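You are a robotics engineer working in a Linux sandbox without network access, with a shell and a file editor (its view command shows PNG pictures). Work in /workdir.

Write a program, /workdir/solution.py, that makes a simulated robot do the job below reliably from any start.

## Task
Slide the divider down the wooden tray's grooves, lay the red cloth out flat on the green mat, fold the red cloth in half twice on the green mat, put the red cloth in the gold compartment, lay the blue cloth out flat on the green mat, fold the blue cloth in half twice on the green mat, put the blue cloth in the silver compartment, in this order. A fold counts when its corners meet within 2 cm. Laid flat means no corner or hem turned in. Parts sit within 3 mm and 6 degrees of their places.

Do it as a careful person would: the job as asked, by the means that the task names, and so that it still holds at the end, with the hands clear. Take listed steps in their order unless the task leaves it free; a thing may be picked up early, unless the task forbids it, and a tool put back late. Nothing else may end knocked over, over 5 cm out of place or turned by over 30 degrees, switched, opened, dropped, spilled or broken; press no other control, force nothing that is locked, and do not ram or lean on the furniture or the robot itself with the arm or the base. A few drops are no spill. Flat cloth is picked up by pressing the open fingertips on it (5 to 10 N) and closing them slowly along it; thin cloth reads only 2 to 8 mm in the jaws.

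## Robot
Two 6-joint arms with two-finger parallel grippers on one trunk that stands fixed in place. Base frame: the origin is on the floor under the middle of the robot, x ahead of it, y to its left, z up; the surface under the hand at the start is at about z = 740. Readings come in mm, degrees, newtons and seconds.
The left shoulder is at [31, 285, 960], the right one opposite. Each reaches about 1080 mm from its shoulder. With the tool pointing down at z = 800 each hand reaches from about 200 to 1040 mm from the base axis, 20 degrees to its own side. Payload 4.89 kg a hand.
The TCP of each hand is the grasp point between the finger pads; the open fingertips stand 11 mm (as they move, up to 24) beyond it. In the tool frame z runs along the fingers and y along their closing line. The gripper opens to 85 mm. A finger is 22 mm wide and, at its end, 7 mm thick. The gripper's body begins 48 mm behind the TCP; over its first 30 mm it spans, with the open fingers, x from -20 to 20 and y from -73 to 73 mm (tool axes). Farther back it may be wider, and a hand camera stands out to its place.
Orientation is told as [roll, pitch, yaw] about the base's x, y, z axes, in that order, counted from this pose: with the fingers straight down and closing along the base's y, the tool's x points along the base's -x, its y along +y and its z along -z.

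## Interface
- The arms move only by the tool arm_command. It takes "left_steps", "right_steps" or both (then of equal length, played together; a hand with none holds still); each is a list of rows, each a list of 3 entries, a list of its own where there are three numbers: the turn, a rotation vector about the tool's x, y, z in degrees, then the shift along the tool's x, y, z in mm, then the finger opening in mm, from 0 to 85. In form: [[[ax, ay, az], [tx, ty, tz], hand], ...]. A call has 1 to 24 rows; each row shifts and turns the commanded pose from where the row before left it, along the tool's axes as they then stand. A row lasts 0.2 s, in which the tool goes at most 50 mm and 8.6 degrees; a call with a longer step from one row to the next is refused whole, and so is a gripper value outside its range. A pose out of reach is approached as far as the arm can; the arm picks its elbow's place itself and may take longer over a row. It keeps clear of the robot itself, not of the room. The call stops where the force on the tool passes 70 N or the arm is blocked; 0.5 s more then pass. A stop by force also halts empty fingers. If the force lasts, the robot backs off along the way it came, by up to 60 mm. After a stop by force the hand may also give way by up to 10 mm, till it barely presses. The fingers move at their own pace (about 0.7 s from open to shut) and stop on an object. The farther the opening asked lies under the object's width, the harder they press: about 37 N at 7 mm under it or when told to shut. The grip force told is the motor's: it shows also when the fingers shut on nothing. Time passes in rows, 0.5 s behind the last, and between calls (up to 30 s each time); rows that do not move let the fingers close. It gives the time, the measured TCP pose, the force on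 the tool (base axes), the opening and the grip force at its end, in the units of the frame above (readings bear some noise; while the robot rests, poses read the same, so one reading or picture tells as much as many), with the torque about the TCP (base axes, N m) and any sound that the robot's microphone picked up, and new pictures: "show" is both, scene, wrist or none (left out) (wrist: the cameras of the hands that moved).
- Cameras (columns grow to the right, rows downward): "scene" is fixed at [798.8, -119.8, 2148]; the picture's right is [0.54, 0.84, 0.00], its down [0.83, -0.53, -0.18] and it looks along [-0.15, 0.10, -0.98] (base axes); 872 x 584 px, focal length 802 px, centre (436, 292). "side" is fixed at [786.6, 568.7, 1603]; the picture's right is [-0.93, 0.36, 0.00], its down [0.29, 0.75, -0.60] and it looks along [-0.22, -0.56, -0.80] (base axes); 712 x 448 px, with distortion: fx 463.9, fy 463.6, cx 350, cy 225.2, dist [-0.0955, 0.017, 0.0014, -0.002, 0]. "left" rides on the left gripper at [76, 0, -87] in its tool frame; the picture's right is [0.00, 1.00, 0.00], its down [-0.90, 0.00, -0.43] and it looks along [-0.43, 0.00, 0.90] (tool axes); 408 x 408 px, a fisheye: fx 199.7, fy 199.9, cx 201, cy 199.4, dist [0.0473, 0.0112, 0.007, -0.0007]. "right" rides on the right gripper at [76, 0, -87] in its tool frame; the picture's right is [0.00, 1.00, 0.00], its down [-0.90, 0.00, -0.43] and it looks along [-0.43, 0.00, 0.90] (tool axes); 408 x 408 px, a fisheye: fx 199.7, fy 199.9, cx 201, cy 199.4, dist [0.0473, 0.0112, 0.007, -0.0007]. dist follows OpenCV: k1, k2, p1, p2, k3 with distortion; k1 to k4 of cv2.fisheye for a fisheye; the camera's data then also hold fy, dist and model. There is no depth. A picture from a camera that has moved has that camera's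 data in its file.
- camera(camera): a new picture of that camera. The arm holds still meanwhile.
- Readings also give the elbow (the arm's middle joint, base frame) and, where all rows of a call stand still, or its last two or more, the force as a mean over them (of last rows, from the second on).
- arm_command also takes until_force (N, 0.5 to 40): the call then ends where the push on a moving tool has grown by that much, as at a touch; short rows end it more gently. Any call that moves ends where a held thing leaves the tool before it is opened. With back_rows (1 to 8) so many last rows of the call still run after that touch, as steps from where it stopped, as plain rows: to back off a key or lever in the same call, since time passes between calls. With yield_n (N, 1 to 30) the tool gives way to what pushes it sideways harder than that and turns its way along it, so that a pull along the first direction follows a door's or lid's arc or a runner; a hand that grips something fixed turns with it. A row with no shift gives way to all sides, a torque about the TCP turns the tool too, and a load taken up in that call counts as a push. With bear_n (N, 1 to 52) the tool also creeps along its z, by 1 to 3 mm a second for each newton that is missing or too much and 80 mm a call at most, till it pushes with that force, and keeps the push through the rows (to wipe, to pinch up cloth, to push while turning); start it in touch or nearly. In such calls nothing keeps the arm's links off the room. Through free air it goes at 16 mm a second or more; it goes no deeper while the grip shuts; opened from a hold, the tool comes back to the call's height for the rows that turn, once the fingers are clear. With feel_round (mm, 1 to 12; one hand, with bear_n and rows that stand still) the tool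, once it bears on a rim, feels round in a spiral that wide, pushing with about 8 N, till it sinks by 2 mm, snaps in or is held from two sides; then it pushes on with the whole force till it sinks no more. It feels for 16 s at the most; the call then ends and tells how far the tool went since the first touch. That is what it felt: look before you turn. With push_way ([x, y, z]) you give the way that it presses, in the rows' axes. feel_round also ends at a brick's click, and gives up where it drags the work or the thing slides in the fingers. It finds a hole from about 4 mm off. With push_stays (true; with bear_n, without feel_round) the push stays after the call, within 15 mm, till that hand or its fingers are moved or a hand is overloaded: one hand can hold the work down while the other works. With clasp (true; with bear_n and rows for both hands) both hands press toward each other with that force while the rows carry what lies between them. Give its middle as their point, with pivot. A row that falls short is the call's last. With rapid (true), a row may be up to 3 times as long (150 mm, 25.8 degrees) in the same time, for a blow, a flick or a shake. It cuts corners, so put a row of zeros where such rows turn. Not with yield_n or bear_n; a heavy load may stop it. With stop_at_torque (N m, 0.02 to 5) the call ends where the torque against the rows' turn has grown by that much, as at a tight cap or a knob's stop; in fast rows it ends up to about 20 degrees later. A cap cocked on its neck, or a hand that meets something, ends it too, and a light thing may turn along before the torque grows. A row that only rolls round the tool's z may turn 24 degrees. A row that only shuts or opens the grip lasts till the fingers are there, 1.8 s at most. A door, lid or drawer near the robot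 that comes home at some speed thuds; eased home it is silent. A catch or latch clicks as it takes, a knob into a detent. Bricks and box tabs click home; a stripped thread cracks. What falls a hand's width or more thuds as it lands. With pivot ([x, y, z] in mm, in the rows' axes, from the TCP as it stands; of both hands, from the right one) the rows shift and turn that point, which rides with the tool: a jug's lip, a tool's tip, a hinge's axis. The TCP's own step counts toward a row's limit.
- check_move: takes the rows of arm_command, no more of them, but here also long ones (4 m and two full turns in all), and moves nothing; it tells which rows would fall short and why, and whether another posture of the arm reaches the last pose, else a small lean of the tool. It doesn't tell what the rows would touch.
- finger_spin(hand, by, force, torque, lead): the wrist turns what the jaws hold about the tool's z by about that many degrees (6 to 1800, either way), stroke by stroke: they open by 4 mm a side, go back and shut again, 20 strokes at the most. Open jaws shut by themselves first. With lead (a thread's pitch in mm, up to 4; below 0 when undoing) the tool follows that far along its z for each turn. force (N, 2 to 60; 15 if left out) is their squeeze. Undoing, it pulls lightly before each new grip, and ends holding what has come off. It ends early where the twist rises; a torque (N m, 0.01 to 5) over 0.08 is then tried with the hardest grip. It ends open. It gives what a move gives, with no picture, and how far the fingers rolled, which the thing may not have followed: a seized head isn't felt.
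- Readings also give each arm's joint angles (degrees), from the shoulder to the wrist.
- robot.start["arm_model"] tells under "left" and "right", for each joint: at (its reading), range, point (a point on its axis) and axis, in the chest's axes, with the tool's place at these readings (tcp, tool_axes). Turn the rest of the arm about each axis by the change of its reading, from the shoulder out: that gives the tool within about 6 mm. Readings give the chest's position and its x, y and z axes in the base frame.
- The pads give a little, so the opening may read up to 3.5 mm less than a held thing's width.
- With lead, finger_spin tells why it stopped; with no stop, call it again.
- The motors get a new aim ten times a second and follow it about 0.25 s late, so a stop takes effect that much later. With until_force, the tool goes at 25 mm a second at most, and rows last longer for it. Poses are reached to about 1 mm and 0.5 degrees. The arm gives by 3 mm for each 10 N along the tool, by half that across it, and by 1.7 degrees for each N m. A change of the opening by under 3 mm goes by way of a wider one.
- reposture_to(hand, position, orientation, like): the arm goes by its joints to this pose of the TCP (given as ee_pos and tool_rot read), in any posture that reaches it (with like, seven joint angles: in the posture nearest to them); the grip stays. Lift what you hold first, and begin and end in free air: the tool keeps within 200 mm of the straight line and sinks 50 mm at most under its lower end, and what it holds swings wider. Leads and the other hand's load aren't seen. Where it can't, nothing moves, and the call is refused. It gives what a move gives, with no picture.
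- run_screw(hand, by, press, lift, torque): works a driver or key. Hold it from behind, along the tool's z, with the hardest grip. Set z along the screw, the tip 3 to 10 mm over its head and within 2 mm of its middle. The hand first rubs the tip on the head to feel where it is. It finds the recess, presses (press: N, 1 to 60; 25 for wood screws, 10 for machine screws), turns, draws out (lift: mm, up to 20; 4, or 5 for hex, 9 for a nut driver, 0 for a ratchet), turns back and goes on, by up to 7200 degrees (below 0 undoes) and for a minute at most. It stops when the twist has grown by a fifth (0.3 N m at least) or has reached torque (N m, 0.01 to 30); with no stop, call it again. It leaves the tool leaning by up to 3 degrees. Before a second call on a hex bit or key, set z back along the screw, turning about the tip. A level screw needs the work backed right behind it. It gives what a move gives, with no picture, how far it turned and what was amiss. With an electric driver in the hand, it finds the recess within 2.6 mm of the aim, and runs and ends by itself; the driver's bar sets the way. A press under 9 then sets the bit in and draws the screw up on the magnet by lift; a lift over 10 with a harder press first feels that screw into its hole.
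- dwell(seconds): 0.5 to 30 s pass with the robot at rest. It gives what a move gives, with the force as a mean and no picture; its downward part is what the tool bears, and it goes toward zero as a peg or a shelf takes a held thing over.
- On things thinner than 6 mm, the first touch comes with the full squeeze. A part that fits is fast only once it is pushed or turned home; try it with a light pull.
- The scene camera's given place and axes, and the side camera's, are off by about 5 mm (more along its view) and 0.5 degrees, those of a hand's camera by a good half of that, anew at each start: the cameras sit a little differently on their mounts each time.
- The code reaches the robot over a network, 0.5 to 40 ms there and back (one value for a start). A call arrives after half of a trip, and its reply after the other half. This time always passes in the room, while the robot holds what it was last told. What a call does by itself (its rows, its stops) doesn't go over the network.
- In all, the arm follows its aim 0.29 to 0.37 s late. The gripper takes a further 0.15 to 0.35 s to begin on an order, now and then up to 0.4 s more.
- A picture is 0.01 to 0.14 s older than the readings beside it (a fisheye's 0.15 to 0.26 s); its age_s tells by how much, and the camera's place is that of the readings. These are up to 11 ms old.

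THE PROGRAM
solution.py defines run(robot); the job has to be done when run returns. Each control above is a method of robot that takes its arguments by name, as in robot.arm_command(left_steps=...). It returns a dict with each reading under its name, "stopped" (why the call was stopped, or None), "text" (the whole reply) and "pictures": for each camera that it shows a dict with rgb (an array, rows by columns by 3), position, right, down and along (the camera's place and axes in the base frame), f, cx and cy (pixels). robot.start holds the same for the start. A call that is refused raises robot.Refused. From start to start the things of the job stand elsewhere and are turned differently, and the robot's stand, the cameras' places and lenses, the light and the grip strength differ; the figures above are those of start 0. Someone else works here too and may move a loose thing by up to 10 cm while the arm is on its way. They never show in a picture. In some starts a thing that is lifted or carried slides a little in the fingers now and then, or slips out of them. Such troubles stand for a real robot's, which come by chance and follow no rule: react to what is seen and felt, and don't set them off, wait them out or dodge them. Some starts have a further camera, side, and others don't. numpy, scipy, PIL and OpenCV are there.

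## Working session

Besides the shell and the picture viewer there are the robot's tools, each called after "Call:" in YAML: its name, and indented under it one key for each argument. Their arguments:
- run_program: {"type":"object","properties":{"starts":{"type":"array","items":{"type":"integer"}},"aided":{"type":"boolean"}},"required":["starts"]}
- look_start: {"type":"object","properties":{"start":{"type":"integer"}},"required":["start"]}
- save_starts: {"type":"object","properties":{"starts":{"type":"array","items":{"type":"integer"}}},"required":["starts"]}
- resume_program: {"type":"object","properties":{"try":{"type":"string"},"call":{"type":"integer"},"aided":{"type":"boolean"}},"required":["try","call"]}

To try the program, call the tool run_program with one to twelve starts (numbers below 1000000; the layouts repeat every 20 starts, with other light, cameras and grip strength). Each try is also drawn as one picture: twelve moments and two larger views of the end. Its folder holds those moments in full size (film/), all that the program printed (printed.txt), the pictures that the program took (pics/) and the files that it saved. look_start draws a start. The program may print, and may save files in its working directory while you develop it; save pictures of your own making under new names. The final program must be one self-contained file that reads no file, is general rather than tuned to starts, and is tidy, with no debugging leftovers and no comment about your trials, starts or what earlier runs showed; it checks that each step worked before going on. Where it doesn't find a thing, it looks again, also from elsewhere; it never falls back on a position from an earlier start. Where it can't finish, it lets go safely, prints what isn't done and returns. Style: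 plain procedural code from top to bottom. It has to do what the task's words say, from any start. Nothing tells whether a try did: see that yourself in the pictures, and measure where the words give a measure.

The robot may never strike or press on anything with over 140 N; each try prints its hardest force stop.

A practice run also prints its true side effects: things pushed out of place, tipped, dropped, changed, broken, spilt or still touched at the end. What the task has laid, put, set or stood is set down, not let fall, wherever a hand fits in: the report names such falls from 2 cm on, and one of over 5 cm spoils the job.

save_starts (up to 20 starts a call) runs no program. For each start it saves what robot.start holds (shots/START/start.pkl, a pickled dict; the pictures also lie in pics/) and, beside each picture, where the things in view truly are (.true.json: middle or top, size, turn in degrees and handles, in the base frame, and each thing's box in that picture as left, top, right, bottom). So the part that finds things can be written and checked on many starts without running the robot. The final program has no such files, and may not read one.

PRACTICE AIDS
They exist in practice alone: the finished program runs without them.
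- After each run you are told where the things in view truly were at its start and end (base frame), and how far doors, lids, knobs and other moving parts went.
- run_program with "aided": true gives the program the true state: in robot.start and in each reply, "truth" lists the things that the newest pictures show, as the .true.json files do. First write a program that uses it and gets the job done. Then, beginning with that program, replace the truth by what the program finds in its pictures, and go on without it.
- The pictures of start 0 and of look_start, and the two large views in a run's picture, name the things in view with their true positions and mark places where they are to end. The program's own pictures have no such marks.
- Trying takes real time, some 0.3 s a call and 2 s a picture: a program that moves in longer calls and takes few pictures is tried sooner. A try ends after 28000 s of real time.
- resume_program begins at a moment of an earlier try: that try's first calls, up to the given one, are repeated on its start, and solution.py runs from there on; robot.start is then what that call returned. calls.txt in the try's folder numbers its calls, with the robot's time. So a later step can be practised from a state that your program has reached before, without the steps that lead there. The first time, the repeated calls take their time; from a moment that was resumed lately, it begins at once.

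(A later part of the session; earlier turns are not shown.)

View /workdir/pics/b.png

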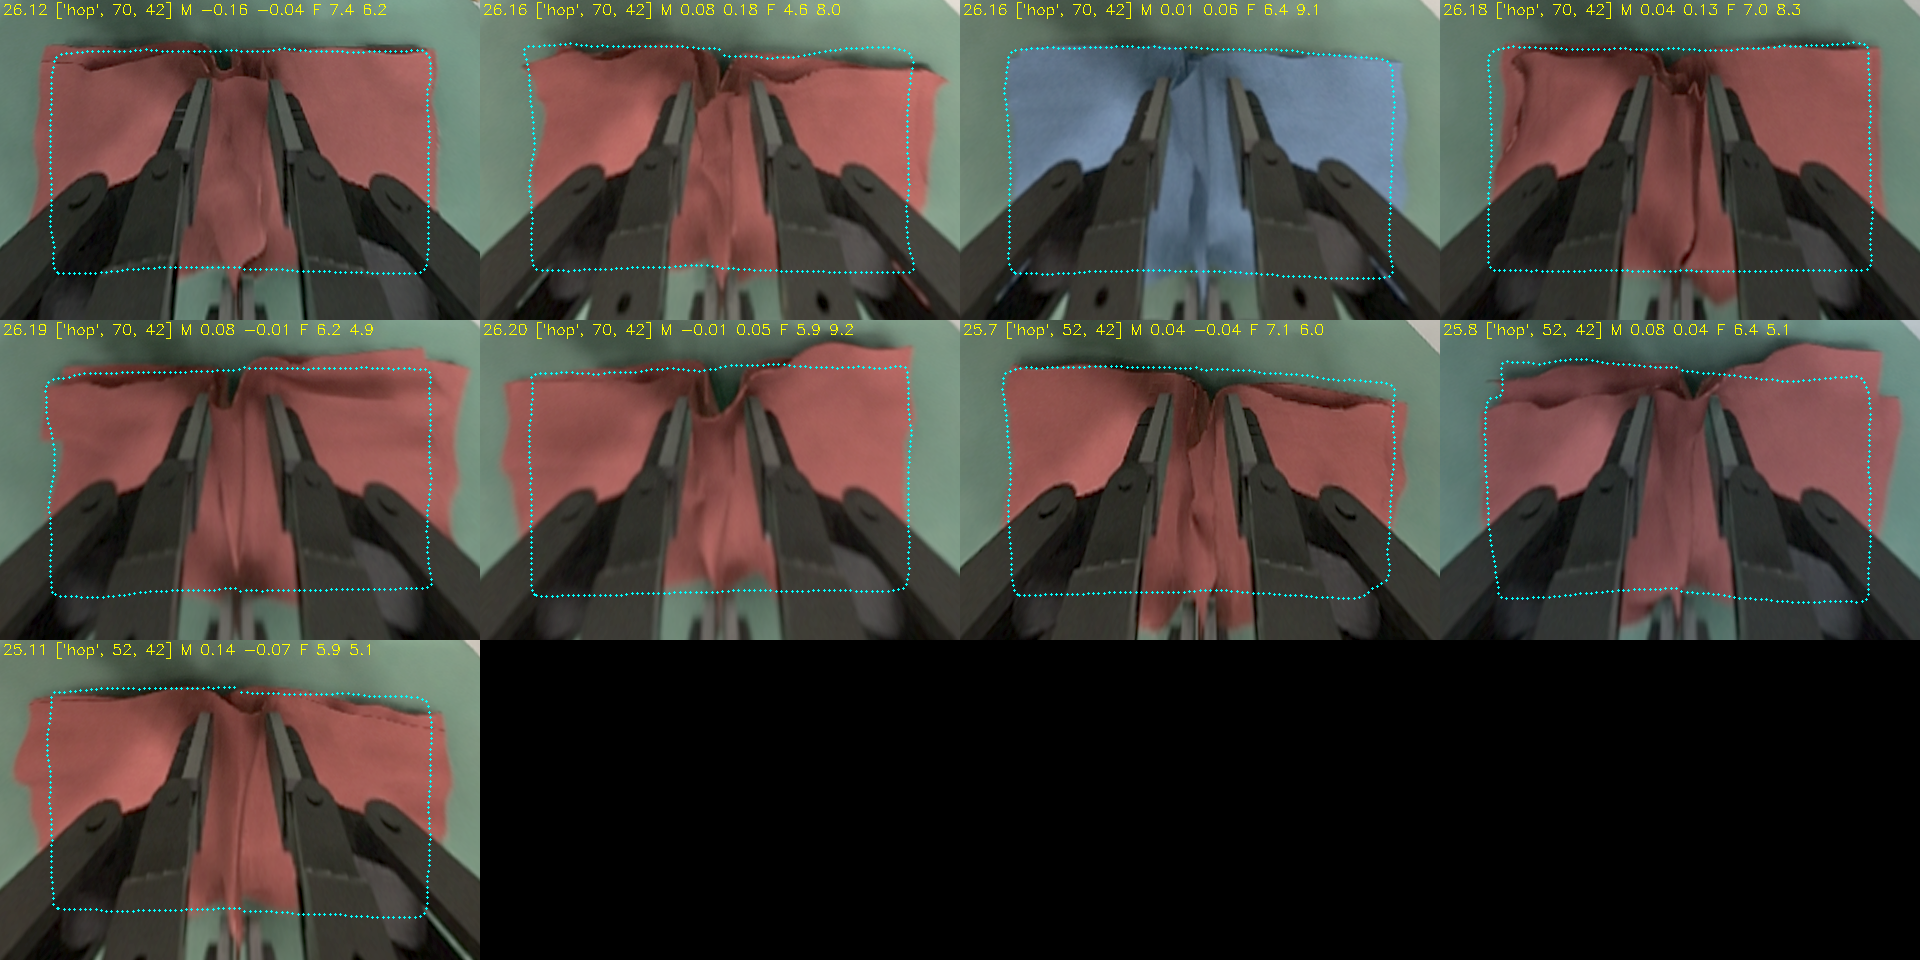

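View /workdir/pics/a.png

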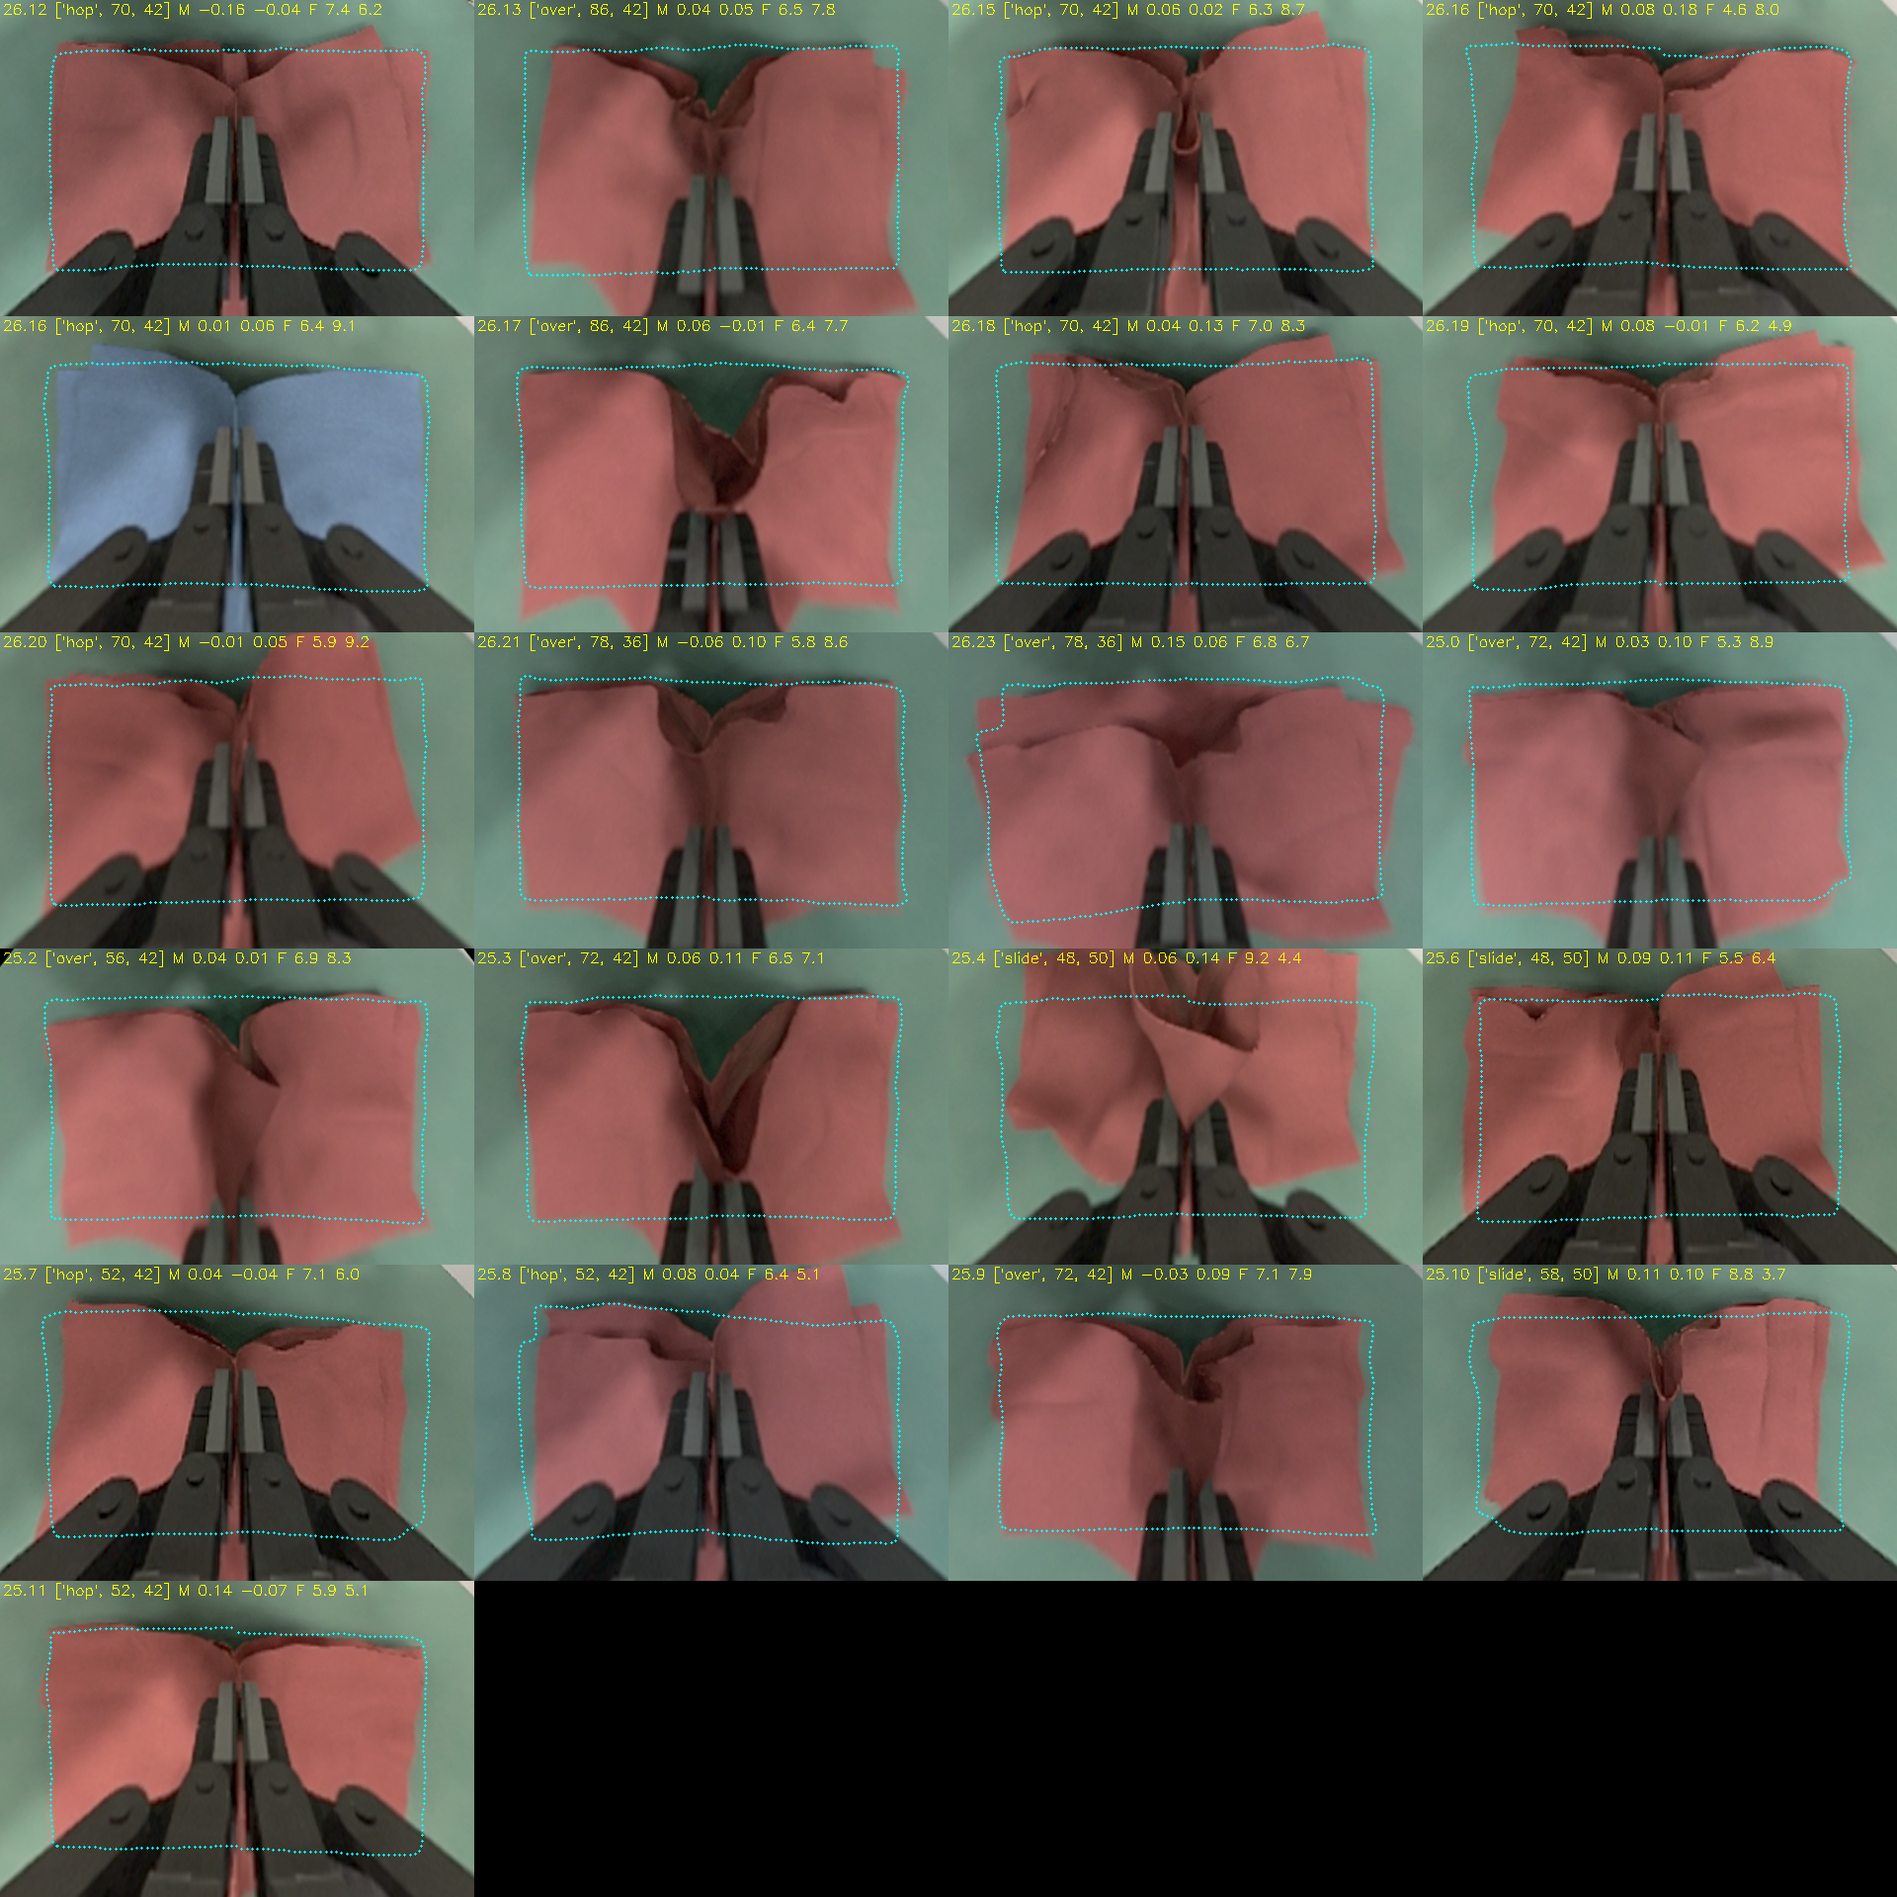

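```bash
cd /workdir; python3 f2.py 300 025_start0 025_start9 025_start3 025_start2 026_start21; python3 fo.py '025_*'; cat fo.py | head -30
```

```text
025_start0 
  t162.8 P [1.9, 1.8] <once:9 124.4x256.2 s8 b9 a3> kind=['over',72,42] P [2.5, 2.3] <after:10 128.1x131.4 s6 b8 a2> P [2.3, 2.1] <stowed:12 124.6x127.6 s4 b6 a3>
025_start1 
  t178.4 P [2.1, 2.0] <once:7 126.9x259.7 s11 b11 a4> P [1.8, 2.4]
025_start2 
  t171.8 P [2.1, 1.7] <once:7 125.2x255.2 s3 b3 a1> kind=['over',56,42] P [2.4, 2.9] <after:8 134.1x137.9 s12 b15 a3> P [2.3, 7.4] <stowed:10 136.5x137.6 s19 b23 a55>
025_start3 
  t234.6 P [1.8, 1.7] <once:14 125.6x254.0 s2 b5 a2> kind=['over',72,42] P [2.4, 1.8] <after:15 130.7x134.5 s13 b14 a6> P [4.1, 7.8] <stowed:17 127.8x128.5 s5 b7 a6>
025_start4 
  t161.6 P [2.1, 2.1] <once:9 123.0x258.6 s3 b6 a1> kind=['slide',48,50] P [2.3, 2.7] ! left hand out of reach, approached as far as the arm can: r R[2.3,2.3] ! stopped in row 3 (right hand): the held thing left the tool <after:10 130.3x137.0 s16 b14 a22> P [2.4, 2.6] <stowed:12 136.8x143.1 s29 b30 a36>
025_start5 
  t251.0 P [1.8, 2.1] <once:14 127.5x257.2 s6 b6 a7> P [1.6, 1.5]
025_start6 
  t135.5 P [1.6, 1.7] <once:7 125.0x254.5 s2 b4 a4> kind=['slide',48,50] P [3.3, 1.8] R[7.9,1.8] <after:8 139.0x139.9 s16 b19 a24> P [2.1, 2.4] <stowed:10 131.4x133.5 s18 b27 a42>
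025_start7 
  t332.6 P [2.1, 1.8] <once:21 125.0x257.4 s4 b7 a4> kind=['hop',52,42] P [2.2, 2.3] R[2.8,2.3] <after:22 130.6x131.8 s5 b9 a1> P [3.2, 2.0] <stowed:24 127.3x136.9 s14 b15 a12>
025_start8 
  t195.7 P [1.9, 2.3] <once:12 126.7x255.4 s7 b8 a8> kind=['hop',52,42] P [2.2, 2.1] R[2.9,2.1] <after:13 132.3x136.2 s11 b12 a1> P [2.9, 2.3] <stowed:15 128.0x135.0 s12 b12 a9>
025_start9 
  t238.6 P [1.5, 2.0] <once:12 121.7x253.2 s2 b3 a2> kind=['over',72,42] P [2.5, 2.2] <after:13 122.8x130.8 s5 b7 a10> P [2.4, 2.4] <stowed:15 125.4x125.5 s4 b6 a6>
025_start10 
  t216.7 P [1.7, 1.3] <once:11 122.2x258.7 s8 b8 a1> kind=['slide',58,50] P [2.5, 2.5] R[2.8,2.5] <after:12 127.3x129.4 s2 b4 a2> P [8.5, 2.4] <stowed:14 127.1x130.8 s13 b13 a3>
025_start11 
  t174.7 P [1.8, 2.1] <once:8 124.1x255.4 s3 b5 a4> kind=['hop',52,42] P [2.4, 6.8] R[2.2,5.8] <after:9 125.1x134.7 s6 b7 a0> P [2.1, 2.4] <stowed:11 127.5x131.3 s12 b14 a9>
import sys,glob,re
for d in sorted(glob.glob('runs/'+sys.argv[1]),key=lambda d:int(d.split('start')[1].split('_')[0])):
    L=open(d+'/log.txt').read().splitlines(); on=False; out=''
    for i,l in enumerate(L):
        w=l.split()
        if len(w)<2: continue
        if w[1]=='VARIANT' and w[2]=='shift1': on=True; out+='\n  t%s'%w[0]
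        if w[1]=='LOOK' and w[3].startswith('it'): on=False
        if not on: continue
        if w[1]=='VARIANT' and w[2] not in('shift1','opening3'): out+=' %s=%s'%(w[2],''.join(w[3:]))
        if w[1]=='REGRIP': out+=' R'+''.join(w[2:])
        if w[1]=='PINCH': out+=' P'+l.split('PINCH')[1].split('] [')[0]+']'
        if 'EXTRA' in l: out+=' !'+l.split('EXTRA')[1][:60]
        if w[1]=='LOOK':
            m=next((x for x in L[i+1:i+5] if 'MEASURES' in x),'')
            mm=re.search(r'MEASURES (\S+) (\S+) stray (\[.*?\]) blunt (\[.*?\]) askew (\S+)',m)
            if w[3]!='again': out+=' <%s:%s'%(w[3],w[2])+(' %sx%s s%.0f b%.0f a%.0f'%(mm[1],mm[2],max(eval(mm[3])),max(eval(mm[4])),float(mm[5])) if mm else '')+'>'
    print(d[5:],out)
```

View /workdir/pics/a.png

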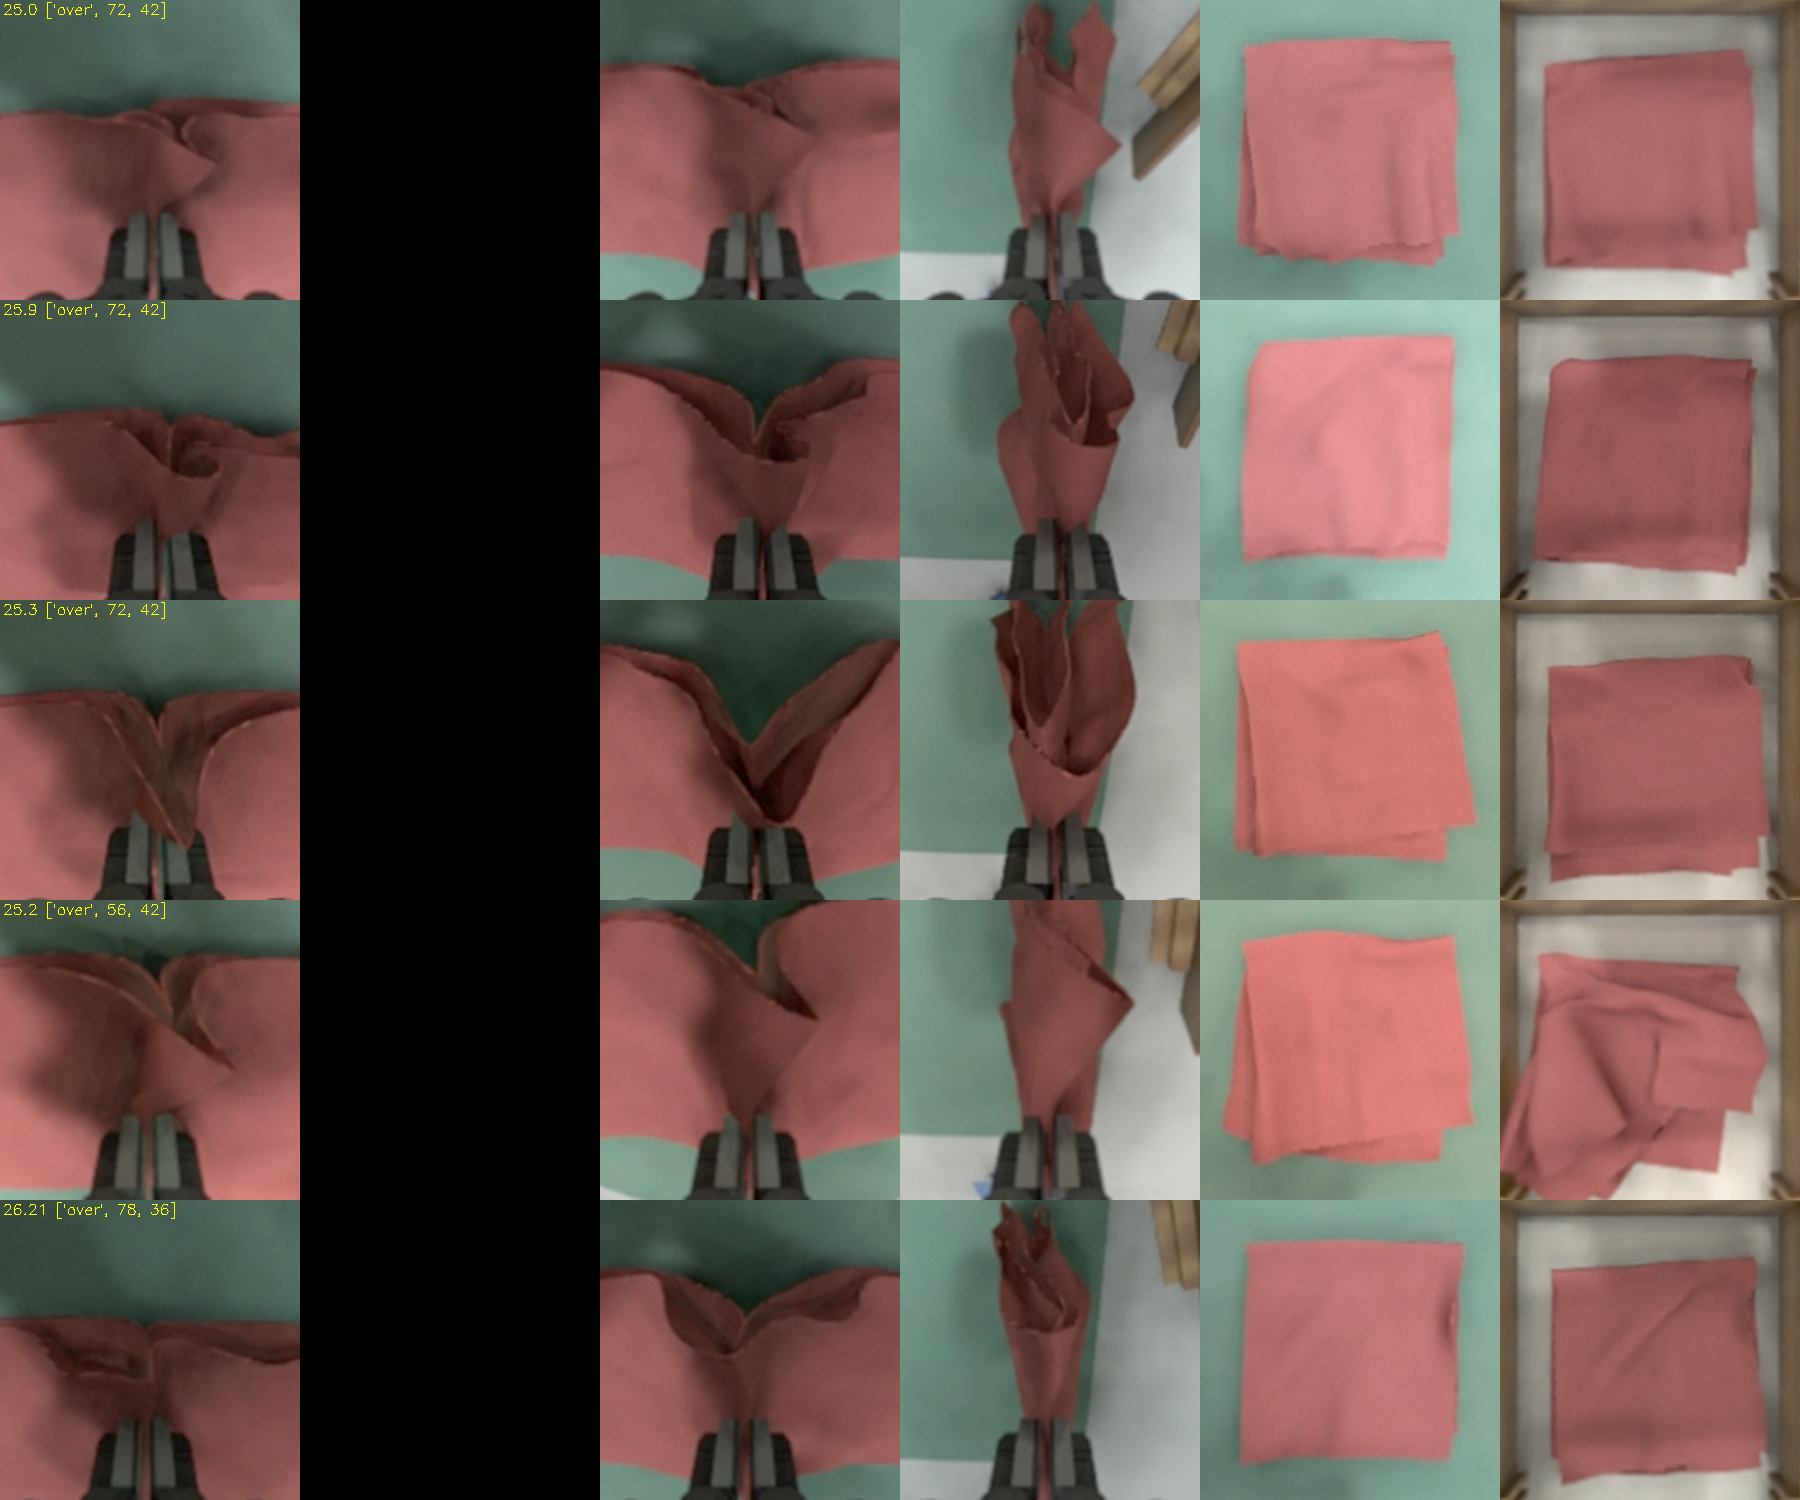

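```bash
cd /workdir; for r in 011 012 013 014 015 016 017 018 019 020 021 022 023 024 025; do echo $r $(cat runs/${r}_*/log.txt 2>/dev/null | grep VARIANT | cut -d' ' -f2- | sed 's/.*VARIANT //' | sort | uniq -c | tr -s ' ' | tr '\n' ';'); done; for v in 016 020 021 023; do echo == $v; sed -n '/^def fold_again/,/^def compartment/p' src/b_cloth_$v.py; done
```

```text
011
012 2 hem [0, -14]; 1 hem [11, 0]; 3 hem [6, -3]; 2 opening2 30; 4 opening2 38; 2 opening3 26; 1 opening3 32; 22 stagger 14; 6 stagger 17; 2 stagger2 12; 2 stagger2 20; 2 stagger2 4; 2 tilt3 -6; 1 tilt3 0;
013 13 corner [12, 26]; 17 corner [12, 34]; 17 corner [18, 26]; 4 fold middle; 1 hem [11, 0]; 1 hem [6, -3]; 1 hem [8, 1]; 4 opening1 54; 2 opening2 40; 1 opening2 50; 1 opening3 26; 3 opening3 32; 1 tilt3 -6; 3 tilt3 0;
014 2 hem [11, 0]; 7 hem [8, 1]; 7 opening1 44; 4 opening1 54; 6 opening2 40; 3 opening2 50; 2 opening3 26; 4 opening3 32; 18 pull 22; 9 pull 4; 6 stagger 12; 5 stagger 7; 3 stagger2 0; 6 stagger2 6; 3 tilt3 -6; 3 tilt3 0; 11 wipe 2.5; 16 wipe 4;
015 6 opening1 34; 7 opening1 44; 12 opening2 24; 8 opening2 32; 3 opening3 28; 4 opening3 34; 8 over 0; 12 over 6; 26 pull 0; 41 pull 12; 6 sense -1; 1 sense 1;
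016 3 inset 0; 6 inset 3; 79 last 12; 75 last 5.5; 3 lean 20; 6 lean 30; 2 opening2 34; 7 opening2 42; 2 opening3 28; 5 opening3 34; 3 path plumb; 4 path rim; 32 pull 0; 44 pull 12; 5 shift1 5; 4 shift1 8; 7 tilt3 3;
017 3 last 12;
018 4 last 12;
019 7 inset -2; 4 inset 0; 7 opening1 34; 4 opening1 40; 2 opening2 36; 9 opening2 42; 3 opening3 28; 5 opening3 34; 6 path plumb; 2 path rim; 30 pull 0; 44 pull 12; 6 shift1 0; 5 shift1 2;
020 11 force_u 5; 15 force_u 8; 6 inset 1; 12 inset 3; 7 opening1 34; 10 opening1 38; 8 opening2 36; 10 opening2 42; 7 opening3 28; 7 path rim; 53 pull 0; 66 pull 12; 17 shift1 1; 8 slide 12; 9 slide 8;
021 11 depth 30; 24 depth 46; 4 inset 16; 11 inset 24; 7 lift 0; 8 lift 25; 9 opening2 46; 6 opening2 64; 3 opening3 32; 3 opening3 40; 12 repair deep; 6 repair edge; 15 shift1 2;
022
023 6 drag 45; 11 drag 70; 9 opening3 34; 19 shift1 3;
024 4 bare 14; 9 bare 9; 6 opening3 34; 16 shift1 3;
025 3 kind ['hop', 52, 42]; 1 kind ['over', 56, 42]; 3 kind ['over', 72, 42]; 2 kind ['slide', 48, 50]; 1 kind ['slide', 58, 50]; 10 opening3 34; 12 shift1 3; 4 untuck 4; 7 untuck 8;
== 016
def fold_again(outline):
    """Halves the strip. The left hand leans, so that its fingertips bear on the margin of the lower layer."""
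    opening = variant('opening2', 34, 42)
    a, b = cross_line(outline, heading(45))
    along = unit(a - b)
    middle = (a + b) / 2 - across(along) * 2.5
    a, b = (np.mean([edge_ahead(outline, middle + across(along) * side * opening / 2, way) for side in (-1, 1)], 0)
            for way in (along, -along))
    lean = variant('lean', 20, 30)
    inset = variant('inset', 0, 3)
    spots, _ = side_by_side(a - along * (inset + HALF_FINGER * np.cos(np.radians(lean))), b + along * 13, (lean, 6))
    log('EDGE', a, along)  #dbg
    if not pinch(spots, opening):
        return iron_out(HANDS, opening)
    film(HANDS, 'pinched')  #dbg
    fold(spots, opening, 0)


def compartment(side):
== 020
def fold_again(outline):
    """Halves the strip. The left hand leans, so that its fingertips bear on the margin of the lower layer."""
    opening = variant('opening2', 42, 36)
    a, b = cross_line(outline, heading(45))
    along = unit(a - b)
    middle = (a + b) / 2
    a, b = (np.mean([edge_ahead(outline, middle + across(along) * side * opening / 2, way) for side in (-1, 1)], 0)
            for way in (along, -along))
    lean = 30
    inset = variant('inset', 1, 3)
    spots, _ = side_by_side(a - along * (inset + HALF_FINGER * np.cos(np.radians(lean))), b + along * 13, (lean, 6))
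    log('EDGE', a, along)  #dbg
    if not pinch(spots, opening):
        return iron_out(HANDS, opening)
    fold(spots, opening, 0)


def compartment(side):
== 021
def fold_again(outline):
    """Halves the strip. Its crease is lifted first, which arches both layers under the left hand."""
    opening = variant('opening2', 46, 64)
    a, b = cross_line(outline, heading(45))
    along = unit(a - b)
    spots, _ = side_by_side(a - along * variant('inset', 16, 24), b + along * 16, (4, 21))
    lift = variant('lift', 0, 25, 25)
    if lift:
        if not pinch({'right': spots['right']}, opening):
            return iron_out(HANDS, opening)
        move({'right': [shifted('right', along * 3, lift)]}, step=15)
    if not pinch({'left': spots['left']} if lift else spots, opening):
        move({'right': [shifted('right', -along * 3, 4 - lift)]}, step=15)
        return iron_out(HANDS, opening)
    save(snap('left'), 'pinched')  #dbg
    fold(spots, opening, 0)


def compartment(side):
== 023
def fold_again(outline):
    """Halves the strip. It is dragged by its crease during the pinch, so that the mat can't hold the lower layer back."""
    opening = 42
    a, b = cross_line(outline, heading(45))
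    along = unit(a - b)
    spots, _ = side_by_side(a - along * 16, b + along * 14, (6, 19))
    if not pinch(spots, opening, drag=-along * variant('drag', 45, 70)):
        return iron_out(HANDS, opening)
    save(snap('left'), 'pinched')  #dbg
    fold(spots, opening, 0, state['mat'])


def compartment(side):
```

```bash
cd /workdir; cat src/c_tray.py; cat src/z_run.py src/e15.py
```

```text
# ---------------------------------------------------------------- mat, tray and divider

TRAY = (348.0, 176.0)
RIM, FLOOR, WALL = 39.0, 4.0, 6.0
DIVIDER = (163.0, 5.0, 46.0)
DIVIDER_TOP = 49.0              # as it stands in its block


def mat_in(picture):
    patches = outlines(coloured(picture, top_view(picture, AHEAD, 550, 0), 'green'), AHEAD, 60000)
    return bounding_box(max(patches, key=area))[0] if patches else None


def feel_mat():
    """Touches the mat with the shut fingers to learn its height."""
    hand = 'left'
    move({hand: [(at(state['mat'], state['z'] + TIP + 40), None, 0)]}, rest=2)
    if move({hand: [shifted(hand, z=-70)]}, step=4, until_force=3):
        state['z'] = place_of(hand)[2] - TIP + 0.3 * state['reply'][hand + '_wrist_force'][2]
    log('MAT Z', state['z'])  #dbg
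    move({hand: [shifted(hand, z=90)]})


def tray_in(picture):
    """Middle and long direction of the wooden frame that fits the tray best."""
    wood = coloured(picture, top_view(picture, AHEAD, 600, RIM / 2), 'wood').astype(np.float32)
    wood = cv2.resize(wood[:-1, :-1], (300, 300), interpolation=cv2.INTER_AREA)
    grid = np.dstack(np.meshgrid(*[np.arange(-220, 221, 4)] * 2, indexing='ij'))
    best, best_score = None, 0.4
    for turn in range(-90, 90, 3):
        way = heading(turn)
        out = np.maximum(np.abs(grid @ way) - TRAY[0] / 2, np.abs(grid @ across(way)) - TRAY[1] / 2) + WALL / 2
        frame, beside = np.abs(out) < 5, np.abs(np.abs(out) - 30) < 5
        score = cv2.filter2D(wood, -1, frame / frame.sum() - beside / beside.sum(), borderType=cv2.BORDER_CONSTANT)
        if score.max() > best_score:
            cell = np.array(np.unravel_index(score.argmax(), score.shape))
            best, best_score = (AHEAD + 4 * cell - 598, way), score.max()
    log('TRAY SCORE', best_score)  #dbg
    return best


def wood_edge(picture, middle, outward, stations, reach, height):
    """The straight line at which wood ends, sought at stations along an edge through middle; or None."""
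    steps = np.arange(-reach, reach, 0.25)
    view = plane_view(picture, middle, across(outward), stations, -steps, height)
    wood = coloured(picture, view, 'wood')
    change = np.linalg.norm(gaussian_filter1d(view, 2, axis=1, order=1), axis=2)
    points = []
    for station, is_wood, steep in zip(stations, wood, change):
        ends = np.nonzero(is_wood[:-1] & ~is_wood[1:])[0]
        ends = [end for end in ends if 6 < end < len(steps) - 8 and is_wood[end - 6:end].all()]
        if ends:
            k = ends[0] - 6 + np.argmax(steep[ends[0] - 6:ends[0] + 7])
            points.append(middle + station * across(outward) + steps[k] * outward)
    points = np.array(points)
    for limit in (6, 3, 1.5, 0.8):
        if len(points) < 0.3 * len(stations):
            return None
        x, y, x0, y0 = cv2.fitLine(points.astype(np.float32), cv2.DIST_L1, 0, 0.01, 0.01).ravel()
        points = points[np.abs((points - [x0, y0]) @ across([x, y])) < limit]
    return fit_line(points) if len(points) > 1 else None


def measure_tray(picture, middle, way):
    """The tray's exact middle and direction from its rim, seen from above; or None."""
    for reach in (20, 6):
        lines = []
        for k in range(4):
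            outward, half = turned(way, 90 * k), TRAY[1 - k % 2] / 2 - 12
            lines.append(wood_edge(picture, middle + outward * TRAY[k % 2] / 2, outward,
                                   np.arange(-half, half, 1.5), reach, RIM))
        if any(line is None for line in lines):
            return None
        a, b, c, d = [crossing(lines[k - 1], lines[k]) for k in range(4)]
        middle, way = crossing((a, c - a), (b, d - b)), unit(a + b - c - d)
    size = np.array([distance(a + b, c + d), distance(a + d, b + c)]) / 2
    log('TRAY', middle, angle_of(way), size)  #dbg
    return (middle, way) if np.abs(size / TRAY - 1).max() < 0.04 else None


def read_labels(picture, middle, way):
    """1 if the gold compartment lies along way, -1 if against it, else None. GOLD is the stouter word."""
    slenderness = []
    for sign in (1, -1):
        grey = plane_view(picture, middle + sign * way * TRAY[0] / 4, way,
                          np.arange(-55.0, 55), np.arange(-66.0, 66), FLOOR)[..., 1]
        ink = np.argwhere(grey < 0.68 * cv2.dilate(cv2.blur(grey, (5, 5)), np.ones((21, 21))))
        if len(ink) < 150:
            return None
        extent = np.diff(np.percentile(ink, [2, 98], axis=0), axis=0)
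        slenderness.append(extent.max() / extent.min())
    log('LABELS', slenderness)  #dbg
    return None if max(slenderness) < 1.12 * min(slenderness) else 1 if slenderness[0] < slenderness[1] else -1


def hand_yaw(way):
    """Yaw at which the left hand's fingers close across way."""
    return wrap(angle_of(way), 180, -80)


def look_at_tray():
    """Measures the tray where it was last seen, or else seeks it. Returns the picture, or None."""
    for height in (150, 190, 130):
        middle, way = state['tray']
        yaw = hand_yaw(across(way))
        picture = view_from('left', middle + heading(yaw) * 50, height, yaw)
        save(picture, 'tray')  #dbg
        tray = measure_tray(picture, middle, way)
        rough = tray or search(tray_in)
        if rough is not None:
            state['tray'] = (rough[0], rough[1] * np.sign(rough[1] @ way))
        if tray is not None:
            return picture
    return None


def locate_tray():
    """Finds the tray and keeps it with its direction from the gold to the silver compartment."""
    for _ in range(3):
        state['tray'] = search(tray_in)
        picture = state['tray'] and look_at_tray()
        gold = picture and read_labels(picture, *state['tray'])
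        if gold:
            state['tray'] = (state['tray'][0], -gold * state['tray'][1])
            return True
    return False


def divider_in(picture):
    """Rough middle and direction of the divider's top edge: the slim piece of wood nearest to the mat."""
    found = []
    wood = coloured(picture, top_view(picture, state['mat'], 480, state['top']), 'wood')
    for outline in outlines(wood, state['mat'], 500):
        hull = cv2.convexHull(outline.astype(np.float32))[:, 0].astype(float)
        spans = np.linalg.norm(hull[:, None] - hull, axis=2)
        a, b = hull[list(np.unravel_index(spans.argmax(), spans.shape))]
        if abs(spans.max() - DIVIDER[0]) < 30 and bounding_box(outline)[3] < 90:
            found.append(((a + b) / 2, unit(a - b)))
    found = [bar for bar in found if distance(bar[0], state['mat']) < 420]
    return min(found, key=lambda bar: distance(bar[0], state['mat']), default=None)


def measure_divider(picture, middle, way, stations, height):
    """Middle and direction of the divider's top edge, seen end-on from over the end that lies against way."""
    sides = [wood_edge(picture, middle, sign * across(way), -sign * stations, 14, height) for sign in (1, -1)]
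    if any(side is None for side in sides):
        return None
    way = unit(sum(side[1] * np.sign(side[1] @ way) for side in sides))
    a, b = [crossing(side, (middle, across(way))) for side in sides]
    middle = (a + b) / 2
    end = wood_edge(picture, middle - way * DIVIDER[0] / 2, -way, np.linspace(-1.2, 1.2, 7), 25, height)
    log('BAR', 'width', distance(a, b), 'end', end and end[0])  #dbg
    if end is None or not 3 < distance(a, b) < 12:
        return None
    return middle + way * ((end[0] - middle) @ way + DIVIDER[0] / 2), way


ENDS = np.r_[-76:-50, 50:76].astype(float)


def pick_divider():
    """Takes the standing divider by the middle of its top edge."""
    hand, aim, unseen = 'left', None, 0
    for _ in range(8):
        aim = aim or search(divider_in)
        if aim is None or unseen == 3:
            return False
        yaw = hand_yaw(aim[1])
        picture = view_from(hand, aim[0], state['top'] + 60, yaw)
        save(picture, 'divider')  #dbg
        seen = measure_divider(picture, aim[0], heading(yaw), ENDS, state['top'])
        log('DIVIDER', seen and seen[0], seen and angle_of(seen[1]), *[(t['centre'], t['yaw']) for t in [truth('dark divider')] if t])  #dbg
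        if seen is None or distance(seen[0], aim[0]) > 4 or abs(seen[1] @ across(aim[1])) > 0.03:
            aim, unseen = seen or divider_in(picture), unseen + (seen is None)
            continue
        grasp = at(seen[0], state['z'] + state['top'])
        move({hand: [(grasp + [0, 0, 35], down(hand_yaw(seen[1])), 30)]})
        if not move({hand: [(grasp, None, None)]}, step=5, rest=2, until_force=8):
            move({hand: [(None, None, 10), (None, None, 0)]}, rest=2)
            if 1 < opening_of(hand) < 8:
                move({hand: [shifted(hand, z=20)]}, step=8)
                state['top'] = DIVIDER[2]
                move({hand: [shifted(hand, z=60)]})
                if opening_of(hand) > 1:
                    return True
        move({hand: [(None, None, 30), shifted(hand, z=90)]})
        aim = None
    return False


def plate_in(picture):
    """Both ends of the divider's broad face, which are the higher the wider they look; or None."""
    dark = coloured(picture, top_view(picture, state['mat'], 480, DIVIDER[1]), 'dark wood').astype(np.uint8)
    dark = cv2.morphologyEx(dark, cv2.MORPH_OPEN, cv2.getStructuringElement(cv2.MORPH_ELLIPSE, (15, 15)))
    for outline in sorted(outlines(dark, state['mat'], 3000), key=area, reverse=True):
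        middle, way, length, width = bounding_box(outline)
        if 90 < length < 260 and 35 < width < 90:
            along, aside = (outline - middle) @ way, (outline - middle) @ across(way)
            sides = [(np.abs(along) < 0.38 * length) & (sign * aside > 0) for sign in (1, -1)]
            ends = []
            for end in (-length / 2, length / 2):
                a, b = (np.polyval(np.polyfit(along[side], aside[side], 1), end) for side in sides)
                ray = at(middle + way * end + across(way) * (a + b) / 2, state['z'] + DIVIDER[1]) - picture['position']
                ends.append(picture['position'] + ray * min(1, DIVIDER[2] / max(a - b - 1, 1)))
            return np.array(ends)
    return None


def find_fallen_divider():
    """The middle of the fallen divider's upper face and the direction of its length; or None."""
    ends = search(plate_in)
    for _ in range(2):
        if ends is None:
            return None
        yaw = hand_yaw((ends[1] - ends[0])[:2])
        picture = view_from('left', ends.mean(0)[:2] + heading(yaw) * CAMERA_PLACE[0], 135, yaw)
        save(picture, 'plate')  #dbg
        ends = plate_in(picture)
        log('PLATE', ends, *[(t['centre'], t['yaw'], t['tilt']) for t in [truth('dark divider')] if t])  #dbg
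    if ends is None or abs(distance(*ends) - DIVIDER[0]) > 30:
        return None
    if ends[:, 2].max() < state['z'] + 22:
        ends[:, 2] = state['z'] + DIVIDER[1]
    return ends.mean(0), unit(ends[1] - ends[0])


def grip_width(hand, point, way):
    """Grips the fallen divider across its width at a point of its upper face, and lifts it."""
    yaw = wrap(angle_of(way), 180, -45 * SIDE[hand])
    axes = tilted(across(unit(way[:2])), -np.degrees(np.arcsin(way[2]))) @ down(yaw)
    inward = axes[:, 2]
    move({hand: [(point - inward * 130, axes, 64), (point - inward * 32, None, None)],
          other(hand): [parked(other(hand))] * 2}, rest=1)
    move({hand: [(point - inward * 5, None, None)]}, step=3, until_force=3)
    relief = 3.5 + 0.3 * max(0, state['reply'][hand + '_wrist_force'][2])
    move({hand: [(place_of(hand) - inward * relief, None, None), (None, None, 52), (None, None, 36)]}, rest=3)
    held = 40 < opening_of(hand) < 50
    log('WIDTH', opening_of(hand))  #dbg
    move({hand: [shifted(hand, z=20, opening=None if held else 64), shifted(hand, z=110)]}, step=20)
    return held and opening_of(hand) > 40


def hand_over():
    """Passes the divider from the right hand, which has it by its width, to the left, which takes its top edge."""
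    way, middle = heading(20), at(state['mat'], state['z'] + 150)
    giver, taker = tilted(way, 45) @ down(20), tilted(way, -45) @ down(-160)
    edge = middle - taker[:, 2] * DIVIDER[2] / 2
    move({'right': [(middle - at(way, 0) * 58 - giver[:, 2] * 20.5, giver, None)],
          'left': [(edge - taker[:, 2] * 150, taker, 30)]}, step=35)
    if opening_of('right') > 40 and not move({'left': [(edge - taker[:, 2] * 40, None, None)]}, rest=1):
        if not move({'left': [(edge, None, None)]}, step=5, rest=1, until_force=8):
            move({'left': [(None, None, 10), (None, None, 0)]}, rest=2)
    taken = 1 < opening_of('left') < 8
    log('HANDOVER', opening_of('left'), opening_of('right'))  #dbg
    if taken:
        move({'right': [(None, None, 66)]}, rest=2)
        move({'right': [(place_of('right') - giver[:, 2] * 90, None, None), parked('right')]})
    else:
        move({'left': [(None, None, 30), (edge - taker[:, 2] * 150, None, None), parked('left')]})
    return taken


def lay_divider(hand):
    """Lays the divider, held by its width, on the middle of the mat."""
    axes = down(20)
    move({hand: [(at(state['mat'], state['z'] + 130), axes, None), (at(state['mat'], state['z'] + 60), None, None)]},
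         step=35)
    move({hand: [(at(state['mat'], state['z'] + TIP - 1), None, None)]}, step=5, rest=1, until_force=15)
    move({hand: [(None, None, 64), (None, None, 64), shifted(hand, z=100)]})


def stand_divider():
    """Stands the divider, held by its top edge, on the mat and lets go of it."""
    hand, z = 'left', state['z'] + DIVIDER[2]
    axes = down(hand_yaw(across(state['tray'][1])))
    move({hand: [(at(state['mat'], z + RIM + 45), axes, None), (at(state['mat'], z + 25), None, None)]}, step=35)
    move({hand: [(at(state['mat'], z - 8), None, None)]}, step=4, until_force=6)
    move({hand: [(None, None, 9)]}, rest=2)
    move({hand: [(None, None, 30), shifted(hand, z=70)]}, step=20)


def raise_divider():
    """Brings a fallen divider to the middle of the mat, or from there onto its edge. False if none lies about."""
    found = find_fallen_divider()
    if found is None:
        return False
    middle, way = found
    if way[2] != 0 or distance(middle[:2], state['mat']) > 130:
        if grip_width('left', middle, way):
            lay_divider('left')
    elif grip_width('right', middle - at(heading(wrap(angle_of(way), 180, 45)), 0) * 58, way):
        stand_divider() if hand_over() else lay_divider('right')
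    return True


def divider_pose(point, offset, height, yaw, pitch=0.0):
    """Waypoint that brings a point of the held divider, given in the tool frame, to offset and height."""
    axes = tilted(across(heading(yaw)), -pitch) @ down(yaw)
    return at(offset, state['z'] + height) - axes @ point, axes, None


def enter_grooves(middle, way):
    """Feels for the far groove with one corner of the divider, levels it and slides it down."""
    hand, yaw = 'left', hand_yaw(across(way))
    along = heading(yaw)
    corner = np.array([DIVIDER[0] / 2, 0, DIVIDER[2] - 7])
    move({hand: [(at(middle, place_of(hand)[2]), down(yaw), None)]}, step=20)
    if move({hand: [(at(middle, state['z'] + RIM + DIVIDER[2] + 14), None, None)]}, step=5, until_force=4):
        return
    for aside in (0, 2.5, -2.5, 5, -5):
        wall = middle + way * aside - along * (TRAY[1] / 2 - WALL)
        for _ in range(2):
            settle({hand: [divider_pose(corner, wall + along * 4, RIM + 12, yaw, 5)]}, step=20)
        free = state['reply'][hand + '_wrist_force'][2]
        stopped = move({hand: [divider_pose(corner, wall + along * 4, RIM, yaw, 5)]}, step=3, rest=2, until_force=2.5)
        log('ENTER', aside, stopped is not None, state['reply'][hand + '_wrist_force'][2] - free)  #dbg
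        if not stopped and state['reply'][hand + '_wrist_force'][2] < free + 2:
            break
    else:
        return
    move({hand: [divider_pose(corner, wall - along * 1.0, RIM, yaw, 5)]}, step=2, rest=1)
    level = [divider_pose(corner, wall - along * 1.5, RIM, yaw, pitch) for pitch in (4, 3, 2, 1, 0)]
    if not move({hand: level}, rest=1, until_force=6):
        move({hand: [divider_pose(corner, wall - along * 1.0, FLOOR + 1, yaw)]}, step=4, until_force=12)


def insert_divider():
    """Carries the held divider over the tray and slides it down the grooves to the floor."""
    hand, clear = 'left', state['z'] + RIM + DIVIDER[2] + 45
    for _ in range(3):
        middle, way = state['tray']
        move({hand: [(at(middle - way * 25, clear), down(hand_yaw(across(way))), None)]}, step=35, rest=3)
        picture = snap(hand)
        save(picture, 'hover')  #dbg
        tray = measure_tray(picture, middle, way)
        log('HELD', opening_of(hand), *[(t['centre'], t['yaw'], t['tilt']) for t in [truth('dark divider'), truth('wooden cloth tray')] if t])  #dbg
        if opening_of(hand) < 1:
            return False
        if tray is not None:
            state['tray'] = tray
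            enter_grooves(*tray)
            depth = place_of(hand)[2] - DIVIDER[2] - state['z'] - FLOOR
            log('DEPTH', depth)  #dbg
            if depth < 8:
                move({hand: [(None, None, 30)]}, rest=1)
                move({hand: [shifted(hand, z=60)]}, step=20)
                return True
            break
        rough = tray_in(picture)
        if rough is not None:
            state['tray'] = (rough[0], rough[1] * np.sign(rough[1] @ way))
    move({hand: [(at(place_of(hand), clear), None, None)]}, step=15)
    stand_divider()
    return False


def divider_seated():
    """Checks that the divider stands across the tray's middle, and presses it home."""
    hand = 'left'
    middle, way = state['tray']
    yaw = hand_yaw(across(way))
    picture = view_from(hand, middle, 120, yaw)
    save(picture, 'seated')  #dbg
    state['tray'] = middle, way = measure_tray(picture, middle, way) or state['tray']
    bar = measure_divider(picture, middle, heading(yaw), np.arange(-62.0, 62), FLOOR + DIVIDER[2])
    if bar is None or abs((bar[0] - middle) @ way) > 3 or abs(bar[1] @ way) > 0.04:
        return False
    top = state['z'] + FLOOR + DIVIDER[2] + TIP
    move({hand: [(at(middle, top + 14), down(yaw + 90), 0)]}, rest=1)
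    touched = move({hand: [(at(middle, top - 9), None, None)]}, step=3, until_force=12)
    proud = place_of(hand)[2] - top
    log('PROUD', touched is not None, proud)  #dbg
    move({hand: [shifted(hand, z=60)]})
    return bool(touched) and proud < 2.5


def fit_divider():
    state['top'], inserted = DIVIDER_TOP, False
    for attempt in range(10):
        if attempt and raise_divider():
            continue
        inserted |= pick_divider() and insert_divider()
        if inserted and divider_seated():
            return True
    return False




def get_ready():
    """Finds the mat and the tray, and checks the hand cameras."""
    state['mat'] = search(mat_in)
    if state['mat'] is None:
        return False
    for hand in ('right', 'left'):
        calibrate(hand)
    feel_mat()
    return locate_tray()


def run(robot):
    begin(robot)
    steps = [('finding the mat and the tray', get_ready, ()),
             ('sliding the divider down its grooves', fit_divider, ()),
             ('folding the red cloth and putting it in the gold compartment', pack, ('red', -1)),
             ('folding the blue cloth and putting it in the silver compartment', pack, ('blue', 1))]
    try:
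        while steps and steps[0][1](*steps[0][2]):
            steps.pop(0)
    except robot.Refused as refusal:
        print('The robot refused a move:', refusal)
    except Exception:  #dbg
        log(traceback.format_exc())  #dbg
    let_go()
    for name, _, _ in steps:
        print('Not done:', name)


def get_ready():
    """Finds the mat and the tray, and checks the hand cameras."""
    state['mat'] = search(mat_in)
    if state['mat'] is None:
        return False
    for hand in ('right', 'left'):
        calibrate(hand)
    feel_mat()
    return locate_tray()


def run(robot):
    begin(robot)
    steps = [('finding the mat and the tray', get_ready, ()),
             ('sliding the divider down its grooves', lambda: fit_divider() or True, ()),
             ('folding the red cloth and putting it in the gold compartment', pack, ('red', -1)),
             ('folding the blue cloth and putting it in the silver compartment', pack, ('blue', 1))]
    try:
        while steps and steps[0][1](*steps[0][2]):
            steps.pop(0)
    except robot.Refused as refusal:
        print('The robot refused a move:', refusal)
    except Exception:  #dbg
        log(traceback.format_exc())  #dbg
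    let_go()
    for name, _, _ in steps:
        print('Not done:', name)
```

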